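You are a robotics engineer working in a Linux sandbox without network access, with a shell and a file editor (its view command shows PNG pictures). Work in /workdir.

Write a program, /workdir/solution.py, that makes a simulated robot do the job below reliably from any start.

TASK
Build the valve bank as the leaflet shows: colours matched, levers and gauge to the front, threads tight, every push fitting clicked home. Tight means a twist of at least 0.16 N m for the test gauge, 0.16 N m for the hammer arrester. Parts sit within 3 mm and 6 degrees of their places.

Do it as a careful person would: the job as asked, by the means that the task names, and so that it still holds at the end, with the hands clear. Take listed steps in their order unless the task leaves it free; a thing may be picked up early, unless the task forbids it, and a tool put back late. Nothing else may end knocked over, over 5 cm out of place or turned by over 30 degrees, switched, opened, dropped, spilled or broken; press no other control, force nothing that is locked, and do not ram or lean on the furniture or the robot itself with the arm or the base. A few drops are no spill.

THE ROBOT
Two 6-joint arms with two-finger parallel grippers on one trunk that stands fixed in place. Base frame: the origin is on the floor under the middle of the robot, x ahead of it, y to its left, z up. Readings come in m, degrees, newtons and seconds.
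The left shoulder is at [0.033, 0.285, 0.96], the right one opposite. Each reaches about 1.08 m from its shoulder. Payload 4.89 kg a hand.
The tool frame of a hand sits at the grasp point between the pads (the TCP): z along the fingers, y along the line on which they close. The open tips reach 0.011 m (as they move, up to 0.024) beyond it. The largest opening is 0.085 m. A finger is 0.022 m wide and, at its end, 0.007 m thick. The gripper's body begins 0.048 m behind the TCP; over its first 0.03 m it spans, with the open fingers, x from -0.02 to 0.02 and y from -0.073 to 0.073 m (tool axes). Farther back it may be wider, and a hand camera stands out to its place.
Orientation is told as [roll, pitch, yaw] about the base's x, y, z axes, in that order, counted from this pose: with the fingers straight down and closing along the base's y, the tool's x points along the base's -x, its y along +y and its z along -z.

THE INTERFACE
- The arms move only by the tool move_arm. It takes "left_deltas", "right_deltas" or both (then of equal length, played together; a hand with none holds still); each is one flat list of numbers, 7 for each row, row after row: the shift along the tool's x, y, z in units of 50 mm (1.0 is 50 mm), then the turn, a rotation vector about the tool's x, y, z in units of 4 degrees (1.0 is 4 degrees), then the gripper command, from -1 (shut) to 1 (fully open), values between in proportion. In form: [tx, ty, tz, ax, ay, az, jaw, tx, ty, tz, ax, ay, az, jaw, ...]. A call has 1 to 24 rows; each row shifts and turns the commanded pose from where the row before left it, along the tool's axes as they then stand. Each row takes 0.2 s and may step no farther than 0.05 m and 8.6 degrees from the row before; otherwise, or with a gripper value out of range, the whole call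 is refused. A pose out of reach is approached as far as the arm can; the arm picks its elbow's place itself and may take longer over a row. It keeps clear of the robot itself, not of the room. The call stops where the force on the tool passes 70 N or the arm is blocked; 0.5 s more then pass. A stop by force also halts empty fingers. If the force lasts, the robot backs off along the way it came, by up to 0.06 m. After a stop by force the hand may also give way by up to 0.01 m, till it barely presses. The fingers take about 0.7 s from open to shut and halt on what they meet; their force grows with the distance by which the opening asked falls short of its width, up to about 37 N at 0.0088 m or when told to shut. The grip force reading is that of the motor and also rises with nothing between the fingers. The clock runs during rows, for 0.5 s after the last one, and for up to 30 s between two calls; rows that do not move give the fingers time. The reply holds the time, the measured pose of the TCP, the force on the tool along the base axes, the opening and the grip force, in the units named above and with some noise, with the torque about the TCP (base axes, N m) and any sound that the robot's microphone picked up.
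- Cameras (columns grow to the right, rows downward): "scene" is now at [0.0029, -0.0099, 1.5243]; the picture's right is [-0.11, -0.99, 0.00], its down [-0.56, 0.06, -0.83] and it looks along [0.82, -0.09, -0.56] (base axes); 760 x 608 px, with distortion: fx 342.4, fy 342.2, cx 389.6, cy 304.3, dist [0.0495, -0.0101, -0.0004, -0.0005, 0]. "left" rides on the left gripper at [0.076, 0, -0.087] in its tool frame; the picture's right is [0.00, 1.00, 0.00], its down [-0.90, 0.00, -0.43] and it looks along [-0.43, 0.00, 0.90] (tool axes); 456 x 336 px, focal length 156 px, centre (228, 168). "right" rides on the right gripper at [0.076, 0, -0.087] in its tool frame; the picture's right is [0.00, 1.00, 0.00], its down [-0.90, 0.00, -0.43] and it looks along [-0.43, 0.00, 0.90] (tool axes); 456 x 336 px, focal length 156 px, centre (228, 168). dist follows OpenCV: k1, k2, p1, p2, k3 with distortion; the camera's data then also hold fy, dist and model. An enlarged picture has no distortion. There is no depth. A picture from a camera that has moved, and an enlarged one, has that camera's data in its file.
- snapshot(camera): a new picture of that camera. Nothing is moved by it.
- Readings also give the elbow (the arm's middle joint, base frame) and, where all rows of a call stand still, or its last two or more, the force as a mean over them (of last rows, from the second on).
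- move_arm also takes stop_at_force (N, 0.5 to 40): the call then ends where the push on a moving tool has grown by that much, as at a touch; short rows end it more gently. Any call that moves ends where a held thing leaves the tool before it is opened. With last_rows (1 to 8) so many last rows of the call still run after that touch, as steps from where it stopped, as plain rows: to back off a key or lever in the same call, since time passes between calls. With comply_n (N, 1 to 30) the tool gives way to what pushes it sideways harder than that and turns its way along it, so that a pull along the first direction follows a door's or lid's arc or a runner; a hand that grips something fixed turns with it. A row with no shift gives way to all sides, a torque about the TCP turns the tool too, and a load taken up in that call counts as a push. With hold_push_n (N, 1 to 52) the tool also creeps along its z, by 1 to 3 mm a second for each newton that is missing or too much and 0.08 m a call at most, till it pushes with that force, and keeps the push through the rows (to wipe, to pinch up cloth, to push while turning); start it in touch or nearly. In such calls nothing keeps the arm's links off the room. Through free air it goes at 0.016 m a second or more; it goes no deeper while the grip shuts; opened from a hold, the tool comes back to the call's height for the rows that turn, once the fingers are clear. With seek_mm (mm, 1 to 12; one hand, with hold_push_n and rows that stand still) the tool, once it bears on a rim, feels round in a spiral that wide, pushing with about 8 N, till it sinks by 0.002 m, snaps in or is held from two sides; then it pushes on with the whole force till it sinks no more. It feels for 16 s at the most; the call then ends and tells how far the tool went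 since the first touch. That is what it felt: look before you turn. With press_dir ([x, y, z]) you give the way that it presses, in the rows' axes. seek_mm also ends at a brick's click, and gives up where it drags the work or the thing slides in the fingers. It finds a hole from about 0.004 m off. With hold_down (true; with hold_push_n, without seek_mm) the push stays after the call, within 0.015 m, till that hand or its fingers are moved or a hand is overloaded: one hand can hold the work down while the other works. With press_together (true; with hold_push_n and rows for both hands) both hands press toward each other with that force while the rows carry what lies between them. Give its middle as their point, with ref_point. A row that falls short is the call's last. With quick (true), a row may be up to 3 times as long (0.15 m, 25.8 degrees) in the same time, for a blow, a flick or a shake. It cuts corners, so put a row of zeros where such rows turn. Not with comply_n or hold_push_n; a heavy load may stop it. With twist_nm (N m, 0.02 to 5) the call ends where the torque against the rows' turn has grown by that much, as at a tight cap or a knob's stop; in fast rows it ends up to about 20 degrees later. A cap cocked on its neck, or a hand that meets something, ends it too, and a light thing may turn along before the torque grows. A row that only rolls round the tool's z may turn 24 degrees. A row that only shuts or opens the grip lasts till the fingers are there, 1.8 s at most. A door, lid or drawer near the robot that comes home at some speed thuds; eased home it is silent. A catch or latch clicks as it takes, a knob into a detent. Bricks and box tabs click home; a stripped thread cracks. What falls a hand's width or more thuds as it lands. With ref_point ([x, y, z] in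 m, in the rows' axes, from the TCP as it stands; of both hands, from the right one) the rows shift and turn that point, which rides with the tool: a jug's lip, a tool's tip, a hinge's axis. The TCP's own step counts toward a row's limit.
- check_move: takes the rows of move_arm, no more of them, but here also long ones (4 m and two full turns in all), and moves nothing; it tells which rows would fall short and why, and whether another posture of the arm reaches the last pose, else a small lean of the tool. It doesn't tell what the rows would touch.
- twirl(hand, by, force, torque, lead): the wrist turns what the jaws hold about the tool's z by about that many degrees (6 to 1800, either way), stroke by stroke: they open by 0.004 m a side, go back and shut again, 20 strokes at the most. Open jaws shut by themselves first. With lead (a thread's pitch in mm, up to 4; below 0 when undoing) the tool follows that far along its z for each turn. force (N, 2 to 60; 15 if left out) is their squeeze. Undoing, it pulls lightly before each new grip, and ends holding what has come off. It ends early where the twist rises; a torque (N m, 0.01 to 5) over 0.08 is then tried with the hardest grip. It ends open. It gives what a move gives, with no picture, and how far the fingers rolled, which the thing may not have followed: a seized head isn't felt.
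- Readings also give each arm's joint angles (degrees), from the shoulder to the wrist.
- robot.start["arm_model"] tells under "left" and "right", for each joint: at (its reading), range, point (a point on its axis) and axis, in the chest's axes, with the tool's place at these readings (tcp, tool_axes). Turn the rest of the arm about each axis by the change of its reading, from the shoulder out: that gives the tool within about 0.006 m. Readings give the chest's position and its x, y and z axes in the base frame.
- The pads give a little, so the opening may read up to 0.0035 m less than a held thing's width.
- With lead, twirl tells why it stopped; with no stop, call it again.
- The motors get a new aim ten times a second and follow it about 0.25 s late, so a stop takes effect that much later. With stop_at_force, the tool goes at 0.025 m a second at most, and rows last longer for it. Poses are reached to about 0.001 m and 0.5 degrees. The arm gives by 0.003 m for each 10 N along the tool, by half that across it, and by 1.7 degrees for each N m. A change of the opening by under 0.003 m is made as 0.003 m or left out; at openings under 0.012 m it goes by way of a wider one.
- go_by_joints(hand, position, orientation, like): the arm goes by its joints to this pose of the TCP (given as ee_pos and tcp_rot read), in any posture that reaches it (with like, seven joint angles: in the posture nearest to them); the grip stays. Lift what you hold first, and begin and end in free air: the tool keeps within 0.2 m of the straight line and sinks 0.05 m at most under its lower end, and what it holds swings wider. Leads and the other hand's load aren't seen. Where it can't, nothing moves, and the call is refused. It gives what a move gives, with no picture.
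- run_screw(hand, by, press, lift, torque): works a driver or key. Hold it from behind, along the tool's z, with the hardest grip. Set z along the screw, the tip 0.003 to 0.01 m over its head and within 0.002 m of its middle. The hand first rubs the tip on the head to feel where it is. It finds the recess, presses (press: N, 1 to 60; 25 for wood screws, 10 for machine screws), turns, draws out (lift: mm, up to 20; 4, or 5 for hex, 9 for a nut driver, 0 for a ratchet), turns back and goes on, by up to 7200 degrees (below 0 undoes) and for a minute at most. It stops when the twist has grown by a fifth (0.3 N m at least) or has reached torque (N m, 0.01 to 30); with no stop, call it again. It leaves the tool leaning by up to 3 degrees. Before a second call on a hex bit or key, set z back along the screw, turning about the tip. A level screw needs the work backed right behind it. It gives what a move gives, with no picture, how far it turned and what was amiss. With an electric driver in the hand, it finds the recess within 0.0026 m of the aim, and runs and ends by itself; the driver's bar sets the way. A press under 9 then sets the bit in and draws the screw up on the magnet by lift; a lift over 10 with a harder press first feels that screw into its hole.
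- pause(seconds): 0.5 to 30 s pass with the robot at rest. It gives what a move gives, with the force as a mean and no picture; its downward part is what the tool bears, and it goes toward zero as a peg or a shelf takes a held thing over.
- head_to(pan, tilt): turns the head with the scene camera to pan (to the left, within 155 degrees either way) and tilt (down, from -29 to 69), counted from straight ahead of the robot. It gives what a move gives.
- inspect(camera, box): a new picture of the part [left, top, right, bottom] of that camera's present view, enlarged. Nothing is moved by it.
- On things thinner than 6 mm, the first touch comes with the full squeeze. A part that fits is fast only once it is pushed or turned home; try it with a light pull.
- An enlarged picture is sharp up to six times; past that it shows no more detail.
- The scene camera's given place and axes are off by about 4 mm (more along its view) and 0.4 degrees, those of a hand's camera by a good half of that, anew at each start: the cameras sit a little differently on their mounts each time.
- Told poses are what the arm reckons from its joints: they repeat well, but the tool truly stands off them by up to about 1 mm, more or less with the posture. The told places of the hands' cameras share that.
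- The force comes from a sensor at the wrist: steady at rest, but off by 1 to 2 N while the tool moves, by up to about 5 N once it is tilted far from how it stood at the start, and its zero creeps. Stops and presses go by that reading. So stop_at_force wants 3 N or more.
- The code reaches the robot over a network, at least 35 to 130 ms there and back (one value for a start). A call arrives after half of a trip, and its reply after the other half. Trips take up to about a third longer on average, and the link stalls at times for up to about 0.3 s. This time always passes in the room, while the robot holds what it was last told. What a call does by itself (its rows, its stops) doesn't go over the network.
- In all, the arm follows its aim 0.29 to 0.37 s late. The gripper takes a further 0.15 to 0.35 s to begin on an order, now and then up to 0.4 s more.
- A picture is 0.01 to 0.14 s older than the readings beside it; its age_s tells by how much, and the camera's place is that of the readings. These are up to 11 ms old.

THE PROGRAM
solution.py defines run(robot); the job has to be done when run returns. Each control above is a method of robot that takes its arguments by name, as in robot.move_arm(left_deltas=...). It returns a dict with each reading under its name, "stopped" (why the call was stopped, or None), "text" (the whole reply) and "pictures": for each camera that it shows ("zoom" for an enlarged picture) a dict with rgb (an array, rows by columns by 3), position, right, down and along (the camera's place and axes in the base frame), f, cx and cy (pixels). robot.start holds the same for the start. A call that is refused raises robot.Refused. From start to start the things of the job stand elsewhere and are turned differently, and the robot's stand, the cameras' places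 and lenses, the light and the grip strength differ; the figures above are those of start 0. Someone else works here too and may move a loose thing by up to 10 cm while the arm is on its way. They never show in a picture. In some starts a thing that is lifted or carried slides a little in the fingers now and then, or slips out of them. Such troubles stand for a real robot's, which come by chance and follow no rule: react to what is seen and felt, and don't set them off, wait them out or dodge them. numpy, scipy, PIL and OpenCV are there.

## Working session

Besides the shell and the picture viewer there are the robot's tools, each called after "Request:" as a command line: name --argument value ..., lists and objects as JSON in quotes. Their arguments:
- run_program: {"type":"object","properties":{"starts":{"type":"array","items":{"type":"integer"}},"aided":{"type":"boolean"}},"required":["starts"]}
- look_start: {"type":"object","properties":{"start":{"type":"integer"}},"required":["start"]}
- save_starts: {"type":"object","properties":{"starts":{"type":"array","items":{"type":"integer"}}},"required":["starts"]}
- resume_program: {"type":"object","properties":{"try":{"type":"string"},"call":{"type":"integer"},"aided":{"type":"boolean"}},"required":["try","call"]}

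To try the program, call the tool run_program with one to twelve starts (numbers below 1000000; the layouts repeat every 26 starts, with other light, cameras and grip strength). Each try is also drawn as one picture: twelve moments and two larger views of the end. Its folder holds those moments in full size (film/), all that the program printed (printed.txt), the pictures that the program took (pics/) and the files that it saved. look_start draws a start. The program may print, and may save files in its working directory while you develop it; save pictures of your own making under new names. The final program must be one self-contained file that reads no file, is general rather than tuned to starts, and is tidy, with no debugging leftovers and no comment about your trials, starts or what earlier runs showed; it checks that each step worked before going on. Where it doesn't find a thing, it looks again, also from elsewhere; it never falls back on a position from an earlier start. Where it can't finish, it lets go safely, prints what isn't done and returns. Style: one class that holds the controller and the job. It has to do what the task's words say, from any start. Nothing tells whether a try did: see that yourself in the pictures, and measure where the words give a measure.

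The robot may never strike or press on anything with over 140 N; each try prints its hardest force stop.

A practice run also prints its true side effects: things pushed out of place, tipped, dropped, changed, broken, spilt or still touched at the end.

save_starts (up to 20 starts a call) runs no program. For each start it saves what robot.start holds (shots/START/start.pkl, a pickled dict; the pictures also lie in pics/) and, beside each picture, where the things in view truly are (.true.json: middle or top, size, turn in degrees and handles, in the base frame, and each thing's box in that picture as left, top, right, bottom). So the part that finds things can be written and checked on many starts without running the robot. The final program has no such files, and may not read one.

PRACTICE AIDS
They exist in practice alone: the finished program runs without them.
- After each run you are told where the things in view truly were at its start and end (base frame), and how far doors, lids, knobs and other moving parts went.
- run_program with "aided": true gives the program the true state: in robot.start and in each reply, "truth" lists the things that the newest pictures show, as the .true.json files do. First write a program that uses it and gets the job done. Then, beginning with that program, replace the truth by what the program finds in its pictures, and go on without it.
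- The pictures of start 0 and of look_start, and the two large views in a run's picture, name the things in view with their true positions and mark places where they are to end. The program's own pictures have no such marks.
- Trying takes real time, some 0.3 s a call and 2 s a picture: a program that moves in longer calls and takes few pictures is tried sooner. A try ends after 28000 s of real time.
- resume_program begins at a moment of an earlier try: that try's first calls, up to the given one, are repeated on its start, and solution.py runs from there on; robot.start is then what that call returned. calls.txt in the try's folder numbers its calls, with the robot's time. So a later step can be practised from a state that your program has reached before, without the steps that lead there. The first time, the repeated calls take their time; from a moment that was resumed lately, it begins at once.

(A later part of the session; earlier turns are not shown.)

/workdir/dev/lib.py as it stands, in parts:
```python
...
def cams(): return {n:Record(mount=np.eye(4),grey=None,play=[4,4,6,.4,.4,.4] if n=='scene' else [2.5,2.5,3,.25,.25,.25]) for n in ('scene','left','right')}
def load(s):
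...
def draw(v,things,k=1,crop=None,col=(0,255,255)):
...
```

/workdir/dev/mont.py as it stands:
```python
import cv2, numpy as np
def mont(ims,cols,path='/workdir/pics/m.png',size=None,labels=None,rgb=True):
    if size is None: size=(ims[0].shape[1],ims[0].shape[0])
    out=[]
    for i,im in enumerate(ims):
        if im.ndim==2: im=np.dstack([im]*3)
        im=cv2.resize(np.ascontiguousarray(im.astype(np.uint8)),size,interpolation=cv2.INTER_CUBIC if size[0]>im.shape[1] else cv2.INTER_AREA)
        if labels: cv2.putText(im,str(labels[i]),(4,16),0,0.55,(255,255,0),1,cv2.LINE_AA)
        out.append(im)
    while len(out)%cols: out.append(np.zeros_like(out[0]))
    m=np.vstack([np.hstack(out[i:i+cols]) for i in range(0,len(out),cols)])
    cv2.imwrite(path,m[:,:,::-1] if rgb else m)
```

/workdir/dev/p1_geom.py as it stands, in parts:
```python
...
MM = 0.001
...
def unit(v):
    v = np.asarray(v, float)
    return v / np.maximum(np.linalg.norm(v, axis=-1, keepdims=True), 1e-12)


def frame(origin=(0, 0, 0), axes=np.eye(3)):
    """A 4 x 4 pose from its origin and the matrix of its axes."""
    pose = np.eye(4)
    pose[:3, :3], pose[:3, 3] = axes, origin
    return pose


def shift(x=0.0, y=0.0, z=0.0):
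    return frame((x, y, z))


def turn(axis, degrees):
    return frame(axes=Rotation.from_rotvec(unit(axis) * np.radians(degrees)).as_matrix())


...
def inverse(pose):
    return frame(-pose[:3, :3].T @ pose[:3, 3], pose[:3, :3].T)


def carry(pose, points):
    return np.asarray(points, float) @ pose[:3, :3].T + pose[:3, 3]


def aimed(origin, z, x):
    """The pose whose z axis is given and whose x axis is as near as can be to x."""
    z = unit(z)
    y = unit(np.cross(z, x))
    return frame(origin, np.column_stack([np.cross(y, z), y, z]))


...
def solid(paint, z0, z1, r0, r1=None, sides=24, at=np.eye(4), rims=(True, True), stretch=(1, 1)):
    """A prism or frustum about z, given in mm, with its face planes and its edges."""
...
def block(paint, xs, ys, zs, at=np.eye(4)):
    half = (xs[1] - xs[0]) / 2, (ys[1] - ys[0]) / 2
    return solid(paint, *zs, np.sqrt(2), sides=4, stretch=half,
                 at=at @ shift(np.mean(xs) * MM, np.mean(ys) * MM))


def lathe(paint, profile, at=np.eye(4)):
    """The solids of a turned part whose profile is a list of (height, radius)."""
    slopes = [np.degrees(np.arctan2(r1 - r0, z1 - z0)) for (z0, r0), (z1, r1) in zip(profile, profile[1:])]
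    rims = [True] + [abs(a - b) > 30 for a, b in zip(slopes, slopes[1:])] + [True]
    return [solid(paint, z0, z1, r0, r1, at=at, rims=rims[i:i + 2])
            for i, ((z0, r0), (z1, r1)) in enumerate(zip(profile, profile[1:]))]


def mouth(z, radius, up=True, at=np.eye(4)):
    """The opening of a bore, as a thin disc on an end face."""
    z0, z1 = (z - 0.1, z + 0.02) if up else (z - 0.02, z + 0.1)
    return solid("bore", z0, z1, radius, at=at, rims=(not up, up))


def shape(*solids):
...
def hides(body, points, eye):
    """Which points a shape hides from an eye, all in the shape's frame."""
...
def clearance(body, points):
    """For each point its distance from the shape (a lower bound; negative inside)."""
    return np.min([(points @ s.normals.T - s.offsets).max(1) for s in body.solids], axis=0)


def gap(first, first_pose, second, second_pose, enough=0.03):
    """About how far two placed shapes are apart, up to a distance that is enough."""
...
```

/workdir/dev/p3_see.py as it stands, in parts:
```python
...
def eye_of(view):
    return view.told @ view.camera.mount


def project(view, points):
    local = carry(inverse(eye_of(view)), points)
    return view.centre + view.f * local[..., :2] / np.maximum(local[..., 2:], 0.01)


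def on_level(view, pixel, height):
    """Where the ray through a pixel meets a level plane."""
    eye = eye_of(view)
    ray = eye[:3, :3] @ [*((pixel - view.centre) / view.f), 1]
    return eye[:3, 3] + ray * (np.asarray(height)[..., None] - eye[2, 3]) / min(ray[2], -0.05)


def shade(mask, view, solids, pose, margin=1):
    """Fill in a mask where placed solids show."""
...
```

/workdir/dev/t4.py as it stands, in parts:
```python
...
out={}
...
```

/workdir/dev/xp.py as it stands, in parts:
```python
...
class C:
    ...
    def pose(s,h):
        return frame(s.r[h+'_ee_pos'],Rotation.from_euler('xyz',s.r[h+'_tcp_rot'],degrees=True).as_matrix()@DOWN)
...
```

View /workdir/pics/m.png

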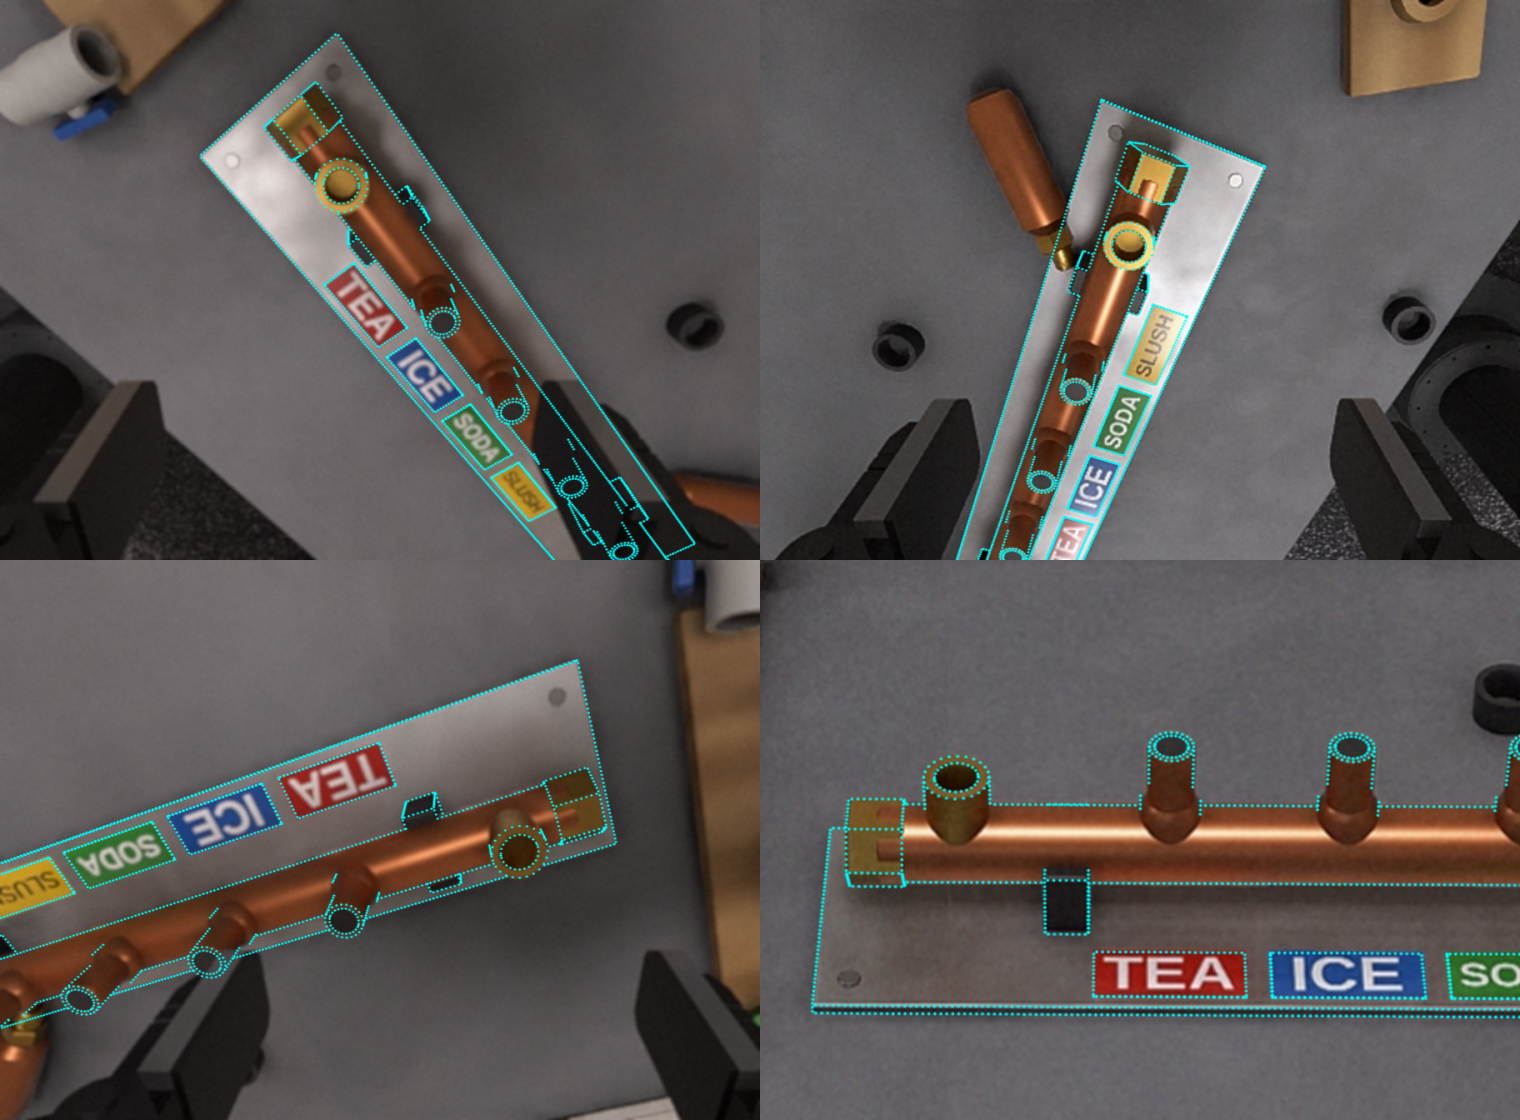

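```bash
cd /workdir/dev && cat >> lib.py <<'EOF'
def loadc(s):
    D=load(s); D.pose,m=pickle.load(open('/workdir/data/man.pkl','rb'))[1][s]
    for k in m: D.cams[k].mount=m[k]
    return D
def ortho(v,T,xs,ys,k=2.5):
    g=np.stack(np.meshgrid(np.arange(xs[1],xs[0],-1/k),np.arange(ys[1],ys[0],-1/k),[0],indexing='ij'),-1)[:,:,0]*MM
    im=cv2.remap(v.rgb,project(v,carry(T,g)).astype(np.float32),None,cv2.INTER_CUBIC)
    for x in range(xs[0]//20*20+20,xs[1],20):
        r=int((xs[1]-x)*k); im[r,::4]=(0,255,255); cv2.putText(im,str(x),(0,r),0,0.4,(255,255,0))
    for y in range(ys[0]//20*20+20,ys[1],20):
        c=int((ys[1]-y)*k); im[::4,c]=(0,255,255); cv2.putText(im,str(y),(c,10),0,0.35,(255,255,0))
    return im
EOF
cat > t6.py <<'EOF'
from lib import *
D=loadc(6); T={t['name']:np.array(t['centre']) for t in D.truth}
a,b=T['green line tube'],T['blue line tube']; R=aimed((*((a+b)/2)[:2],0.754),Z,b-a)
im1=ortho(D.scene,R,(-190,190),(-170,80),2)
D=loadc(20); im2=ortho(D.scene,D.pose@shift(z=0.014),(-100,280),(-420,-170),2)
im3=ortho(D.scene,D.pose,(0,380),(-300,300),1.3)
H=760; im3=np.vstack([im3,np.zeros((H-len(im3),im3.shape[1],3),np.uint8)])
cv2.imwrite('../pics/m.png',np.hstack([im1,im2,im3])[:,:,::-1])
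EOF
python3 t6.py
```

```text
(no output)
```

View /workdir/pics/m.png

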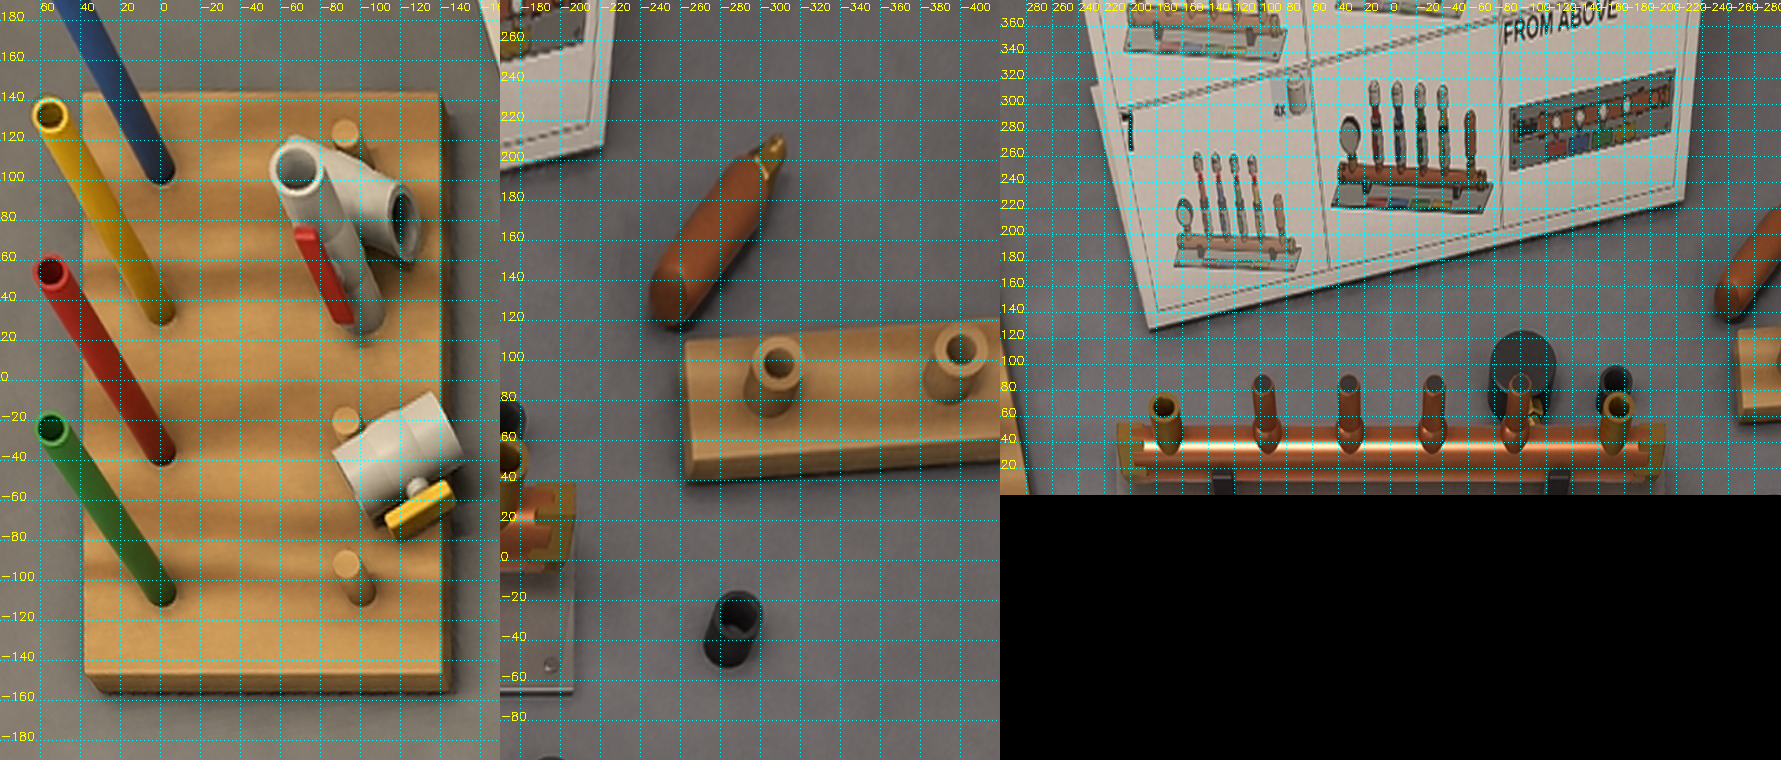

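```bash
cd /workdir/dev && cat > p4_parts.py <<'EOF'


# ---------------------------------------------------------------- the things of the job
# A part's frame lies at its lower end as it is built in: z up along its axis, x to the back.

TABLE = 0.740
COLOURS = ("red", "blue", "green", "yellow")
STUBS = dict(zip(COLOURS, (90, 30, -30, -90)))
PORTS = {"gauge": 162, "arrester": -162}


def manifold_shape():
    along = shift(z=28 * MM) @ turn(X, -90)
    solids = [block("steel", (-54.6, 34.6), (-209.8, 209.8), (0, 3.6)),
              solid("copper", -181, 181, 13.4, at=along, rims=(False, False))]
    for colour, y in STUBS.items():
        at = shift(y=y * MM)
        solids += [solid("copper", 38, 50, 10.2, at=at, rims=(False, False)), mouth(72, 5.7, at=at),
                   solid("copper", 50, 72, 7.45, at=at, rims=(False, True)),
                   block(colour, (-49.7, -28.3), (-25.7, 25.7), (3.6, 3.8), at)]
    for y in PORTS.values():
        side, at = np.sign(y), shift(y=y * MM)
        solids += [solid("brass", 36, 58, 11.05, at=at, rims=(False, True)), mouth(58, 7.45, at=at),
                   block("black", (-19.4, 19.4), (-7.4, 7.4), (3.6, 28.8), shift(y=side * 125 * MM)),
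                   solid("brass", *sorted((side * 180.8, side * 199.6)), 15.3, sides=6, at=along @ turn(Z, 30))]
    return shape(*solids)


def valve_shape(colour):
    return shape(*lathe("grey", [(0, 12.5), (18, 12.5), (22.3, 13.5), (33.7, 13.5), (38, 12.5), (56, 12.5)]),
                 mouth(56, 9.5), mouth(0, 9.5, False),
                 solid("grey", 12, 17.6, 5.8, at=shift(z=28 * MM) @ turn(Y, -90), rims=(False, False)),
                 block(colour, (-24, -17.6), (-5.25, 5.25), (14.5, 48.5)))


def stem_solids(length):
    return [*lathe("brass", [(0, 5.2), (1, 6.1), (12, 6.1)]), solid("brass", 12, length, 8.7, sides=12)]


def gauge_shape():
    at = shift(z=46 * MM) @ turn(Y, 90)
    return shape(*stem_solids(22), solid("black", -11, 11, 25, sides=40, at=at),
                 solid("dial", -11.1, -10.5, 22, sides=40, at=at, rims=(True, False)))


def arrester_shape():
    return shape(*stem_solids(22), *lathe("copper", [(22, 8.2), (28, 13.3), (86, 13.3), (90.5, 11), (93, 6)]))


MANIFOLD = manifold_shape()
RACK = shape(block("wood", (-145, 145), (-90, 90), (0, 14)),
             *(solid("wood", 14, 26, 7, at=shift(x * MM, -50 * MM), rims=(False, True)) for x in (-105, -35, 35, 105)))
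HOLDER = shape(block("wood", (-30, 30), (-85, 85), (0, 12)),
               *(solid("wood", 12, 24, 12, at=shift(y=y * MM), rims=(False, True)) for y in (-45, 45)))
LEAFLET = shape(block("paper", (0, 2), (-210, 210), (0, 297), turn(Y, 20)))
BODIES = {"gauge": gauge_shape(), "arrester": arrester_shape(),
          "cover": shape(solid("black", 0, 14, 12.5), mouth(14, 9.3), mouth(0, 9.3, False)),
          "stop": shape(*lathe("white", [(0, 12.5), (22.8, 12.5), (27, 9)]), mouth(0, 8.5, False)),
          **{f"{colour} valve": valve_shape(colour) for colour in COLOURS},
          **{f"{colour} tube": shape(solid(colour, 0, 75, 7.9), mouth(75, 5.7), mouth(0, 5.7, False))
             for colour in COLOURS}}
EOF
cat > p5_find.py <<'EOF'


# ---------------------------------------------------------------- finding things by their paint

def globe(count):
    """Directions spread evenly over the sphere."""
    z = 1 - (2 * np.arange(count) + 1) / count
    turns = np.arange(count) * np.pi * (3 - np.sqrt(5))
    return np.column_stack([np.sqrt(1 - z * z) * np.cos(turns), np.sqrt(1 - z * z) * np.sin(turns), z])


VIEWPOINTS = globe(160)


def skin_of(body):
    """Spots on a shape's surface with their paints, and how much of a picture each fills from each viewpoint."""
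    if not hasattr(body, "skin"):
        chance, spots = np.random.default_rng(0), []
        for s in body.solids:
            n = len(s.corners) // 2
            low, high, flanks = s.corners[:n], s.corners[n:], s.normals[:n]
            onward = np.roll(low, -1, 0), np.roll(high, -1, 0)
            faces = np.concatenate([np.stack(np.broadcast_arrays(*corners), 1) for corners in (
                (low, onward[0], high), (onward[0], onward[1], high),
                (low, onward[0], low.mean(0)), (high, onward[1], high.mean(0)))])
            areas = np.linalg.norm(np.cross(faces[:, 1] - faces[:, 0], faces[:, 2] - faces[:, 0]), axis=1) / 2
            count = int(np.ceil(areas.sum() / (np.linalg.norm(body.half) / 6) ** 2)) * 2 + 8
            face = np.searchsorted(np.cumsum(areas), (np.arange(count) + 0.5) / count * areas.sum())
            normals = np.vstack([flanks, flanks, np.repeat(s.normals[n:], n, 0)])[face]
            points = (chance.dirichlet((1, 1, 1), count)[..., None] * faces[face]).sum(1)
            if s.paint in PAINTS:
                spots += [(p, normal, areas.sum() / count, s.paint) for p, normal in zip(points, normals)]
        points, normals, areas, paints = map(np.array, zip(*spots))
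        fill = np.array([np.maximum(normals @ way, 0) * areas * ~hides(body, points + normals * 0.1 * MM, way)
                         for way in VIEWPOINTS])
        fill *= [PAINTS[paint][-1] for paint in paints]
        used = fill.any(0)
        body.skin = Record(points=points[used], paints=paints[used], fill=(fill[:, used] / fill.sum(1).mean()).astype(np.float32))
    return body.skin
EOF
cat > t7.py <<'EOF'
from lib import *
PAINTS={k:(1,) for k in 'red blue green yellow copper brass black white grey wood steel paper dial'.split()}
def true_pose(t):
    k=t['name'].split(); c=np.array(t['centre'])
    if k[-1]=='valve':
        if t['tilt']>5: return None
        R=turn(Z,t['yaw']+90); return k[0]+' valve',frame(c)@R@shift(0.0055,0,-0.028)
    if k[-1]=='tube': return k[0]+' tube',frame(c-[0,0,0.037])
    if k[-1] in('cover','stop'): return k[-1],shift(c[0],c[1],0.74)
S={}
for s in range(26):
    D=loadc(s); things=[(BODIES[p[0]],p[1],p[0].split()[-1]) for p in map(true_pose,[t for t in D.truth if 'crude' not in t]) if p]
    T={t['name']:np.array(t['centre']) for t in D.truth}
    a,b=T['green line tube'],T['blue line tube']; things+=[(RACK,aimed((*((a+b)/2)[:2],0.74),Z,b-a)@shift(y=-0.05),'rack'),(MANIFOLD,D.pose,'man')]
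    for v in [D.scene]+D.cal+D.looks:
        eye=eye_of(v)[:3,3]; g=np.stack(np.meshgrid(np.arange(-0.18,0.15,0.02),np.arange(-0.55,0.15,0.02),[0]),-1).reshape(-1,3)
        for body,pose,kind in things+[(None,D.pose,'t')]:
            if body is None: pts=carry(pose,g); pn=np.array(['table']*len(g)); ok=np.ones(len(g),bool)&((g[:,0]<-0.08)|(g[:,0]>0.09))
            else:
                sk=skin_of(body); w=sk.fill[(VIEWPOINTS@unit(carry(inverse(pose),eye)-body.middle)).argmax()]; ok=w>0
                ok&=w>0.4*np.array([w[sk.paints==p].max() for p in sk.paints]); pts=carry(pose,sk.points); pn=sk.paints
            uv=project(v,pts).round().astype(int); ok&=((uv>0)&(uv<v.size)).all(1); uv,pn=uv[ok],pn[ok]; ok=v.blind[uv[:,1],uv[:,0]]==0; uv,pn=uv[ok],pn[ok]
            n=v.tone[uv[:,1],uv[:,0]]-v.camera.grey
            for p in set(pn): S.setdefault((p+'/'+kind,v.cam=='scene'),[]).append(n[pn==p])
pickle.dump(S,open('../data/paint.pkl','wb'))
for k in sorted(S):
    n=np.vstack(S[k]); L=n.max(1); a=n[:,0]-n[:,1]; b=n[:,1]-n[:,2]; sat=np.hypot(a+b/2,b*0.866); hue=np.degrees(np.arctan2(b*0.866,a+b/2))
    q=lambda x,d=2:' '.join('%5.*f'%(d,y) for y in np.percentile(x,[12,50,88]))
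    if k[0].startswith('blue'): hue%=360
    print('%-14s'%k[0],'S' if k[1] else 'h','V',q(L),'| sat',q(sat),'| hue',q(hue,0))
print([len(skin_of(b).points) for b in list(BODIES.values())[:5]+[MANIFOLD,RACK,HOLDER]])
EOF
python3 t7.py
```

```text
Traceback (most recent call last):
  File "/workdir/dev/t7.py", line 20, in <module>
    sk=skin_of(body); w=sk.fill[(VIEWPOINTS@unit(carry(inverse(pose),eye)-body.middle)).argmax()]; ok=w>0
  File "p5_find", line 31, in skin_of
    pts,e=outline(body,carry(inverse(pose),eye_of(view)[:3,3]),max(1.5*MM,body.half.max()/50))
                          ^^^^^^
NameError: name 'PAINTS' is not defined
```

```bash
cd /workdir/dev && sed -i "s/^PAINTS=/import lib; lib.PAINTS=/" t7.py && python3 t7.py
```

```text
black/cover    h V -1.41 -0.85 -0.36 | sat  0.01  0.02  0.05 | hue  -150   -12    75
black/cover    S V -1.38 -0.99 -0.56 | sat  0.02  0.04  0.07 | hue  -127   -98   -51
black/man      h V -0.68 -0.47 -0.07 | sat  0.02  0.06  0.30 | hue   -11    21    40
black/man      S V -0.81 -0.44  0.07 | sat  0.04  0.07  0.59 | hue   -91   -31    23
blue/man       h V  0.24  0.47  0.73 | sat  0.09  0.36  0.82 | hue   211   216   220
blue/man       S V  0.24  0.31  0.72 | sat  0.15  0.71  0.96 | hue   212   215   225
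blue/tube      h V -0.73 -0.45 -0.24 | sat  0.15  0.34  0.52 | hue   216   226   248
blue/tube      S V -0.51 -0.15  0.14 | sat  0.25  0.61  0.89 | hue   210   217   231
blue/valve     h V -0.60 -0.18  0.31 | sat  0.25  0.42  0.78 | hue   191   219   229
blue/valve     S V -0.16  0.03  0.32 | sat  0.20  0.78  0.87 | hue   212   215   228
brass/man      h V -0.36  0.01  0.46 | sat  0.37  0.81  0.97 | hue    35    44    47
brass/man      S V -0.36  0.06  0.21 | sat  0.67  0.84  1.18 | hue    34    41    45
copper/man     h V -0.18  0.05  0.25 | sat  0.55  0.79  0.88 | hue    25    28    30
copper/man     S V -0.09  0.17  0.48 | sat  0.59  0.77  0.85 | hue    23    27    30
green/man      h V  0.13  0.29  0.56 | sat  0.15  0.38  0.70 | hue   113   116   121
green/man      S V  0.11  0.15  0.50 | sat  0.18  0.70  0.77 | hue   110   112   131
green/tube     h V -0.99 -0.56  0.07 | sat  0.51  0.61  0.68 | hue    63    83   112
green/tube     S V -0.53 -0.28 -0.06 | sat  0.53  0.62  0.69 | hue    70    95   117
green/valve    h V -0.54 -0.30 -0.02 | sat  0.40  0.62  0.67 | hue    69    99   110
green/valve    S V -0.38 -0.20  0.26 | sat  0.13  0.55  0.66 | hue    50   104   115
grey/valve     h V -0.35  0.00  0.36 | sat  0.02  0.09  0.19 | hue    33    40    82
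grey/valve     S V -0.21  0.05  0.46 | sat  0.01  0.05  0.16 | hue  -106    22    39
red/man        h V  0.38  0.61  0.83 | sat  0.06  0.17  0.99 | hue  -153     2     6
red/man        S V  0.36  0.42  0.60 | sat  0.20  0.98  1.66 | hue    -8     4     9
red/tube       h V -0.94 -0.34  0.12 | sat  0.80  1.12  1.31 | hue    -0     7    24
red/tube       S V -0.25  0.03  0.21 | sat  0.84  1.21  1.32 | hue     4    13    21
red/valve      h V -0.20  0.01  0.29 | sat  0.52  1.01  1.20 | hue     6    13    24
red/valve      S V -0.14  0.04  0.41 | sat  0.33  1.05  1.24 | hue     2     9    13
steel/man      h V -0.18  0.24  0.70 | sat  0.01  0.06  0.64 | hue  -146    40   114
steel/man      S V -0.25 -0.00  0.34 | sat  0.05  0.11  0.69 | hue   -21    11    53
table/t        h V -0.19  0.06  0.22 | sat  0.01  0.02  0.04 | hue  -164  -145    52
table/t        S V -0.05  0.06  0.14 | sat  0.04  0.05  0.07 | hue  -133  -121  -103
white/stop     h V -0.17  0.37  0.71 | sat  0.02  0.04  0.07 | hue    39    49    77
white/stop     S V  0.00  0.33  0.68 | sat  0.01  0.02  0.03 | hue  -126   -69    22
wood/rack      h V -0.20  0.20  0.41 | sat  0.24  0.50  0.56 | hue    36    38    41
wood/rack      S V -0.15  0.33  0.48 | sat  0.29  0.50  0.58 | hue    26    37    40
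yellow/man     h V  0.28  0.58  0.77 | sat  0.12  0.98  1.41 | hue    47    52    58
yellow/man     S V  0.13  0.42  0.59 | sat  1.12  1.44  2.49 | hue    51    54    56
yellow/tube    h V -0.23  0.05  0.34 | sat  0.92  1.34  1.69 | hue    46    50    52
yellow/tube    S V -0.02  0.25  0.41 | sat  0.93  1.55  1.77 | hue    46    50    53
yellow/valve   h V -0.02  0.19  0.43 | sat  0.64  1.34  1.64 | hue    45    52    53
yellow/valve   S V  0.06  0.29  0.51 | sat  0.62  1.39  1.68 | hue    45    52    53
[407, 331, 426, 524, 561, 342, 338, 266]
```

```bash
cd /workdir/dev && cat > p5_find.py <<'EOF'


# ---------------------------------------------------------------- finding things by their paint

ANY = (-999, 999)
PAINTS = {  # brightness, saturation and hue against the table's grey, and what the paint counts for
    "red": (ANY, (0.55, 9), (-25, 20), 3), "blue": (ANY, (0.2, 9), (195, 255), 3),
    "green": (ANY, (0.3, 9), (62, 140), 3), "yellow": (ANY, (0.85, 9), (43, 62), 3),
    "copper": (ANY, (0.35, 1.1), (15, 34), 1), "brass": (ANY, (0.62, 1.35), (34, 53), 3),
    "wood": (ANY, (0.25, 0.68), (30, 47), 1), "black": ((-9, -0.2), (-9, 0.22), ANY, 1),
    "white": ((0.08, 9), (-9, 0.2), ANY, 1), "dial": ((0.08, 9), (-9, 0.22), ANY, 1),
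    "paper": ((0.08, 9), (-9, 0.25), ANY, 1), "grey": ((-0.25, 9), (-9, 0.27), ANY, 0.7)}


def paint_map(view, paint):
    """For each pixel how well it suits a paint, from -1 to 1."""
    if not view.paints:
        tone = view.tone - view.camera.grey
        reddish, yellowish = tone @ np.float32([1, -0.5, -0.5]), tone @ np.float32([0, 0.866, -0.866])
        view.colour = tone.max(2), np.hypot(reddish, yellowish), (np.degrees(np.arctan2(yellowish, reddish)) + 60) % 360 - 60
    if paint not in view.paints:
        fits = [np.minimum(value - low, high - value) / soft
                for value, (low, high), soft in zip(view.colour, PAINTS[paint], (0.3, 0.1, 3))]
        view.paints[paint] = np.clip(np.min(fits, axis=0), -0.7, 1) * (view.blind == 0)
    return view.paints[paint]


def globe(count):
    """Directions spread evenly over the sphere."""
    z = 1 - (2 * np.arange(count) + 1) / count
    turns = np.arange(count) * np.pi * (3 - np.sqrt(5))
    return np.column_stack([np.sqrt(1 - z * z) * np.cos(turns), np.sqrt(1 - z * z) * np.sin(turns), z])


VIEWPOINTS = globe(160)


def skin_of(body):
    """Spots on a shape's surface with their paints, and how much each counts as seen from each viewpoint."""
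    if hasattr(body, "skin"):
        return body.skin
    chance, spots = np.random.default_rng(0), []
    for s in (s for s in body.solids if s.paint in PAINTS):
        n = len(s.corners) // 2
        low, high, flanks = s.corners[:n], s.corners[n:], s.normals[:n]
        low_next, high_next = np.roll(low, -1, 0), np.roll(high, -1, 0)
        faces = np.concatenate([np.stack(np.broadcast_arrays(*corners), 1) for corners in (
            (low, low_next, high), (low_next, high_next, high),
            (low, low_next, low.mean(0)), (high, high_next, high.mean(0)))])
        areas = np.linalg.norm(np.cross(faces[:, 1] - faces[:, 0], faces[:, 2] - faces[:, 0]), axis=1) / 2
        count = int(areas.sum() * PAINTS[s.paint][3] / (np.linalg.norm(body.half) / 9) ** 2) + 12
        face = np.searchsorted(np.cumsum(areas), (np.arange(count) + 0.5) / count * areas.sum())
        normals = np.vstack([flanks, flanks, np.repeat(s.normals[n:], n, 0)])[face]
        points = (chance.dirichlet((1, 1, 1), count)[..., None] * faces[face]).sum(1)
        spots += [(p, normal, areas.sum() * PAINTS[s.paint][3] / count, s.paint) for p, normal in zip(points, normals)]
    points, normals, worth, paints = map(np.array, zip(*spots))
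    counts = np.array([np.maximum(normals @ way, 0) * worth * ~hides(body, points + normals * 0.1 * MM, way)
                       for way in VIEWPOINTS])
    used = counts.any(0)
    paints, layer = np.unique(paints[used], return_inverse=True)
    body.skin = Record(points=points[used], paints=paints, layer=layer, counts=counts[:, used] / counts.sum(1).mean())
    return body.skin


def unexplained(view, paints, known):
    """The maps of some paints, without what the known things account for."""
    maps = np.array([paint_map(view, paint) for paint in paints], np.float32)
    bulky, flat = np.zeros_like(view.blind), np.zeros_like(view.blind)
    for thing in known:
        for s in thing.body.solids:
            shade(flat if s.paint in ("wood", "steel") else bulky, view, [s], thing.pose)
    maps[:, bulky > 0] = -0.1
    for layer, paint in zip(maps, paints):
        if paint in ("wood", "paper"):
            layer[flat > 0] = -0.7
    maps[:, [0, -1]] = maps[:, :, [0, -1]] = 0
    return maps


def paint_scores(body, poses, views, maps):
    """How well the views' colours suit a shape in each of many poses."""
    skin, scores = skin_of(body), 0
    for view, layers in zip(views, maps):
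        local = inverse(eye_of(view)) @ poses
        ways = -np.einsum("nij,ni->nj", local[:, :3, :3], local[:, :3, 3]) - body.middle
        points = (local[:, :3, :3] @ skin.points.T + local[:, :3, 3:]).astype(np.float32)
        scale = view.f / np.maximum(points[:, 2], 0.01)
        u, v = (np.clip(points[:, i] * scale + view.centre[i] + 0.5, 0, view.size[i] - 1).astype(int) for i in (0, 1))
        scores = scores + (layers[skin.layer, v, u] * skin.counts[(ways @ VIEWPOINTS.T).argmax(1)]).sum(1)
    return scores / len(views)


def resting_poses(name):
    """The ways in which a thing can rest on level ground, each with the headings that tell it apart."""
    kind, round_about = name.split()[-1], range(0, 360, 15)
    upright, upside_down = np.eye(4), turn(Y, 180)
    if kind in ("manifold", "rack", "holder", "leaflet"):
        return [(upright, range(-32, 33, 4))]
    if kind == "valve":
        return [(pose, round_about) for pose in (upright, upside_down, *(turn(Y, 90) @ turn(Z, r) for r in (111, -111)))]
    if kind == "gauge":
        return [(turn(Y, tilt) @ turn(Z, roll), round_about) for tilt, roll in ((90, 0), (90, 180), (66, 90), (66, -90))]
    standing = {"arrester": [], "stop": [upright, upside_down]}.get(kind, [upright])
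    return [(pose, [0]) for pose in standing] + [(turn(Y, 90), round_about)]


def ground(points, known):
    """The height of what lies under some points: the table, or a board or plate on it."""
    heights = np.full(len(points), TABLE)
    for thing in known:
        board = thing.body.solids[0]
        if board.paint in ("wood", "steel"):
            low, high = board.corners.min(0), board.corners.max(0)
            local = carry(inverse(thing.pose), points)[:, :2]
            heights[((local > low[:2]) & (local < high[:2])).all(1)] = TABLE + high[2]
    return heights


def grounded(body, poses, known, leeway):
    """Poses shifted up or down to rest on the ground, or to within a leeway of that."""
    lowest = (poses[:, 2, :3] @ body.corners.T).min(1) + poses[:, 2, 3]
    under = ground(poses[:, :3, :3] @ body.middle + poses[:, :3, 3], known)
    poses[:, 2, 3] += np.clip(lowest, np.maximum(under - leeway, TABLE), under + leeway) - lowest
    return poses


def first_guesses(name, body, view, layers, known, area):
    """Resting poses that put a paint of the thing on the largest patches of that paint."""
    skin, guesses = skin_of(body), []
    allowed = np.zeros_like(view.blind)
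    shade(allowed, view, area.body.solids, area.pose)
    scale = view.f / np.linalg.norm(on_level(view, view.size / 2, TABLE) - eye_of(view)[:3, 3])
    for i, paint in enumerate(skin.paints):
        if paint == "grey" or name == "manifold" and paint not in COLOURS:
            continue
        points = skin.points[skin.layer == i]
        blur = 0.5 * np.linalg.norm(points.std(0)) * scale
        shrink = max(1, int(blur / 3))
        patch = cv2.resize(np.maximum(layers[i], 0) ** 2 * allowed, None, fx=1 / shrink, fy=1 / shrink, interpolation=cv2.INTER_AREA)
        patch = cv2.GaussianBlur(patch, (0, 0), blur / shrink)
        for _ in range(4):
            _, strength, _, peak = cv2.minMaxLoc(patch)
            if strength < 0.02:
                break
            cv2.circle(patch, peak, int(3 * blur / shrink), 0, -1)
            for rest, headings in resting_poses(name):
                key = carry(rest, points.mean(0))
                lift, pixel = key[2] - carry(rest, body.corners)[:, 2].min(), (np.array(peak) + 0.5) * shrink
                spot = on_level(view, pixel, ground(on_level(view, pixel, [TABLE + 0.01 + lift]), known)[0] + lift)
                guesses.append(np.array([frame(spot) @ turn(Z, h) @ frame(-key) @ rest for h in headings]))
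    return guesses


def improved(body, poses, rate, known, free):
    """Random search round each pose for a better paint score; free poses may tilt and leave the ground."""
    chance, tries = np.random.default_rng(0), 40
    spread = np.array([7 * MM, 7 * MM, 5 * MM * free, 0.22 * free, 0.22 * free, 0.2]) * min(1, 0.05 / body.half.max()) ** np.repeat([-0.5, 0.7], 3)
    for share in (1, 1, 0.8, 0.6, 0.5, 0.4, 0.3, 0.2, 0.15):
        steps = chance.normal(size=(len(poses), tries, 6)) * spread * share
        steps[:, 0] = 0
        steps, trials = steps.reshape(-1, 6), np.repeat(poses, tries, 0)
        middles = trials[:, :3, :3] @ body.middle + trials[:, :3, 3]
        trials[:, :3, :3] = Rotation.from_rotvec(steps[:, 3:]).as_matrix() @ trials[:, :3, :3]
        trials[:, :3, 3] = middles + steps[:, :3] - trials[:, :3, :3] @ body.middle
        scores = rate(grounded(body, trials, known, 0.02 * free)).reshape(-1, tries)
        poses = trials[np.arange(len(poses)) * tries + scores.argmax(1)]
    return poses[np.argsort(-scores.max(1))]


def alike(body, first, second, within=4 * MM):
    """Whether two poses put a shape's paints in about the same places."""
    skin = skin_of(body)
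    marks = [skin.points[skin.layer == i].mean(0) for i in range(len(skin.paints))] + [body.half * Z * 2, np.zeros(3)]
    return np.linalg.norm(carry(first, marks) - carry(second, marks), axis=1).max() < within


def search(name, body, views, known, area, hints=()):
    """The pose of a thing within an area that the views bear out best, with a measure of trust, or None."""
    maps = [unexplained(view, skin_of(body).paints, known) for view in views]
    rate = functools.partial(paint_scores, body, views=views, maps=maps)
    starts = []
    for guesses in first_guesses(name, body, views[-1], maps[-1], known, area):
        scores = rate(grounded(body, guesses, known, 0))
        starts += [(scores[i], guesses[i]) for i in np.argsort(-scores)[:2]]
    starts = [pose for _, pose in sorted(starts, key=lambda s: -s[0])[:20]] + list(hints)
    if not starts:
        return None
    free, poses = len(views) > 1, []
    for pose in improved(body, np.array(starts), rate, known, free):
        if len(poses) < 6 and not any(alike(body, pose, earlier) for earlier in poses):
            poses.append(pose)
    best = None
    for pose in poses + list(hints):
        near = [t for t in known if gap(t.body, t.pose, body, pose, 0.06) < 0.06]
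        play = [5, 5, 5, 10, 10, 10] if free else [5, 5, 0.1, 0.1, 0.1, 8]
        pose, confirmed = fit(body, pose, views, play, blockers=near)
        trust = confirmed + 0.5 * min(rate(pose[None])[0], 1)
        inside = clearance(area.body, carry(inverse(area.pose) @ pose, body.middle[None]))[0] < 0
        if inside and (best is None or trust > best.trust):
            best = Record(name=name, body=body, pose=pose, trust=trust, confirmed=confirmed)
    return best
EOF
cat > t8.py <<'EOF'
from lib import *
from multiprocessing import Pool
def regrey(v,pose):
    g=np.stack(np.meshgrid([-0.16,-0.13,-0.1,-0.08,0.09,0.11],np.arange(-0.45,0.2,0.01),[0]),-1).reshape(-1,3)
    uv=project(v,carry(pose,g)).round().astype(int); uv=uv[((uv>0)&(uv<v.size)).all(1)]; return v.tone[uv[:,1],uv[:,0]]
def one(s):
    D=loadc(s); t0=time.time(); v=D.scene
    area=Record(body=shape(block('x',(600,1100),(-700,700),(700,900))),pose=np.eye(4))
    m=search('manifold',MANIFOLD,[v],[],area); out=[m]; err=np.linalg.norm(m.pose[:3,3]-D.pose[:3,3]); m.pose=D.pose
    for c in D.cams: D.cams[c].grey=np.median(np.vstack([regrey(w,D.pose) for w in [v]+D.cal if w.cam==c]),0)
    v.paints={}
    area=Record(body=shape(block('x',(-205,380),(-600,580),(-1,200))),pose=D.pose)
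    for n,b in (('rack',RACK),('holder',HOLDER),('leaflet',LEAFLET)): out.append(search(n,b,[v],out,area))
    pickle.dump([(o.name,o.pose) for o in out],open(f'../data/fix{s}.pkl','wb'))
    print(s,'%.1f'%(err*1000),' '.join('%s %.2f %.2f'%(o.name[:3],o.trust,o.confirmed) for o in out),'%.1fs'%(time.time()-t0),flush=True)
    return draw(v,[(o.body,o.pose) for o in out])[:,250:-150]
with Pool(2) as p: ims=p.map(one,range(26))
mont(ims[:12],2,size=(900,290))
EOF
python3 t8.py
```

```text
4 0.0 man 1.29 0.79 rac 0.52 0.17 hol 1.23 0.79 lea 0.36 0.08 1.3s
0 0.0 man 1.23 0.73 rac 0.57 0.13 hol 0.82 0.48 lea 0.29 0.07 1.4s
5 0.6 man 1.17 0.67 rac 0.53 0.14 hol 1.21 0.76 lea 0.61 0.23 0.8s
1 0.0 man 1.26 0.76 rac 0.59 0.16 hol 0.96 0.52 lea 0.71 0.32 0.9s
6 0.0 man 1.28 0.78 rac 0.55 0.16 hol 0.83 0.54 lea 0.44 0.12 0.9s
2 0.3 man 1.18 0.68 rac 0.60 0.19 hol 0.77 0.49 lea 0.35 0.07 1.0s
7 0.1 man 1.24 0.74 rac 0.56 0.18 hol 1.10 0.65 lea 0.43 0.12 0.9s
3 0.0 man 1.26 0.76 rac 0.71 0.39 hol 0.59 0.33 lea 0.35 0.07 0.9s
8 0.0 man 1.25 0.75 rac 0.52 0.17 hol 0.99 0.61 lea 0.67 0.23 0.8s
12 0.1 man 1.13 0.63 rac 0.57 0.20 hol 1.20 0.76 lea 0.71 0.22 0.9s
9 0.1 man 1.24 0.74 rac 0.53 0.15 hol 0.80 0.47 lea 0.75 0.31 0.8s
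13 0.5 man 1.03 0.53 rac 0.60 0.20 hol 1.05 0.59 lea 0.71 0.27 0.8s
10 0.3 man 1.19 0.69 rac 0.51 0.15 hol 1.13 0.71 lea 0.61 0.21 0.8s
14 0.2 man 1.26 0.76 rac 0.64 0.15 hol 1.30 0.80 lea 0.56 0.19 0.8s
11 0.0 man 1.23 0.73 rac 0.52 0.16 hol 0.78 0.49 lea 0.71 0.26 0.8s
15 0.1 man 1.30 0.80 rac 0.56 0.21 hol 0.52 0.26 lea 0.74 0.28 0.9s
16 0.0 man 1.27 0.77 rac 0.55 0.14 hol 0.80 0.35 lea 0.73 0.29 0.8s
20 0.0 man 1.29 0.79 rac 0.64 0.20 hol 1.26 0.80 lea 0.65 0.23 0.8s
17 0.1 man 1.26 0.76 rac 0.57 0.16 hol 1.10 0.63 lea 0.63 0.21 0.9s
21 0.4 man 1.04 0.54 rac 0.59 0.14 hol 0.80 0.49 lea 0.23 0.02 0.9s
18 0.0 man 1.27 0.77 rac 0.53 0.14 hol 0.91 0.62 lea 0.46 0.10 0.9s
22 0.1 man 1.32 0.82 rac 0.46 0.22 hol 0.99 0.60 lea 0.68 0.27 0.9s
19 0.1 man 1.20 0.70 rac 0.58 0.15 hol 1.22 0.73 lea 0.31 0.09 0.9s
23 0.1 man 1.21 0.71 rac 0.56 0.14 hol 0.46 0.35 lea 0.40 0.09 0.9s
24 0.0 man 1.29 0.79 rac 0.56 0.17 hol 1.16 0.69 lea 0.72 0.29 0.8s
25 0.0 man 1.24 0.74 rac 0.51 0.12 hol 1.15 0.70 lea 0.12 0.04 0.8s
```

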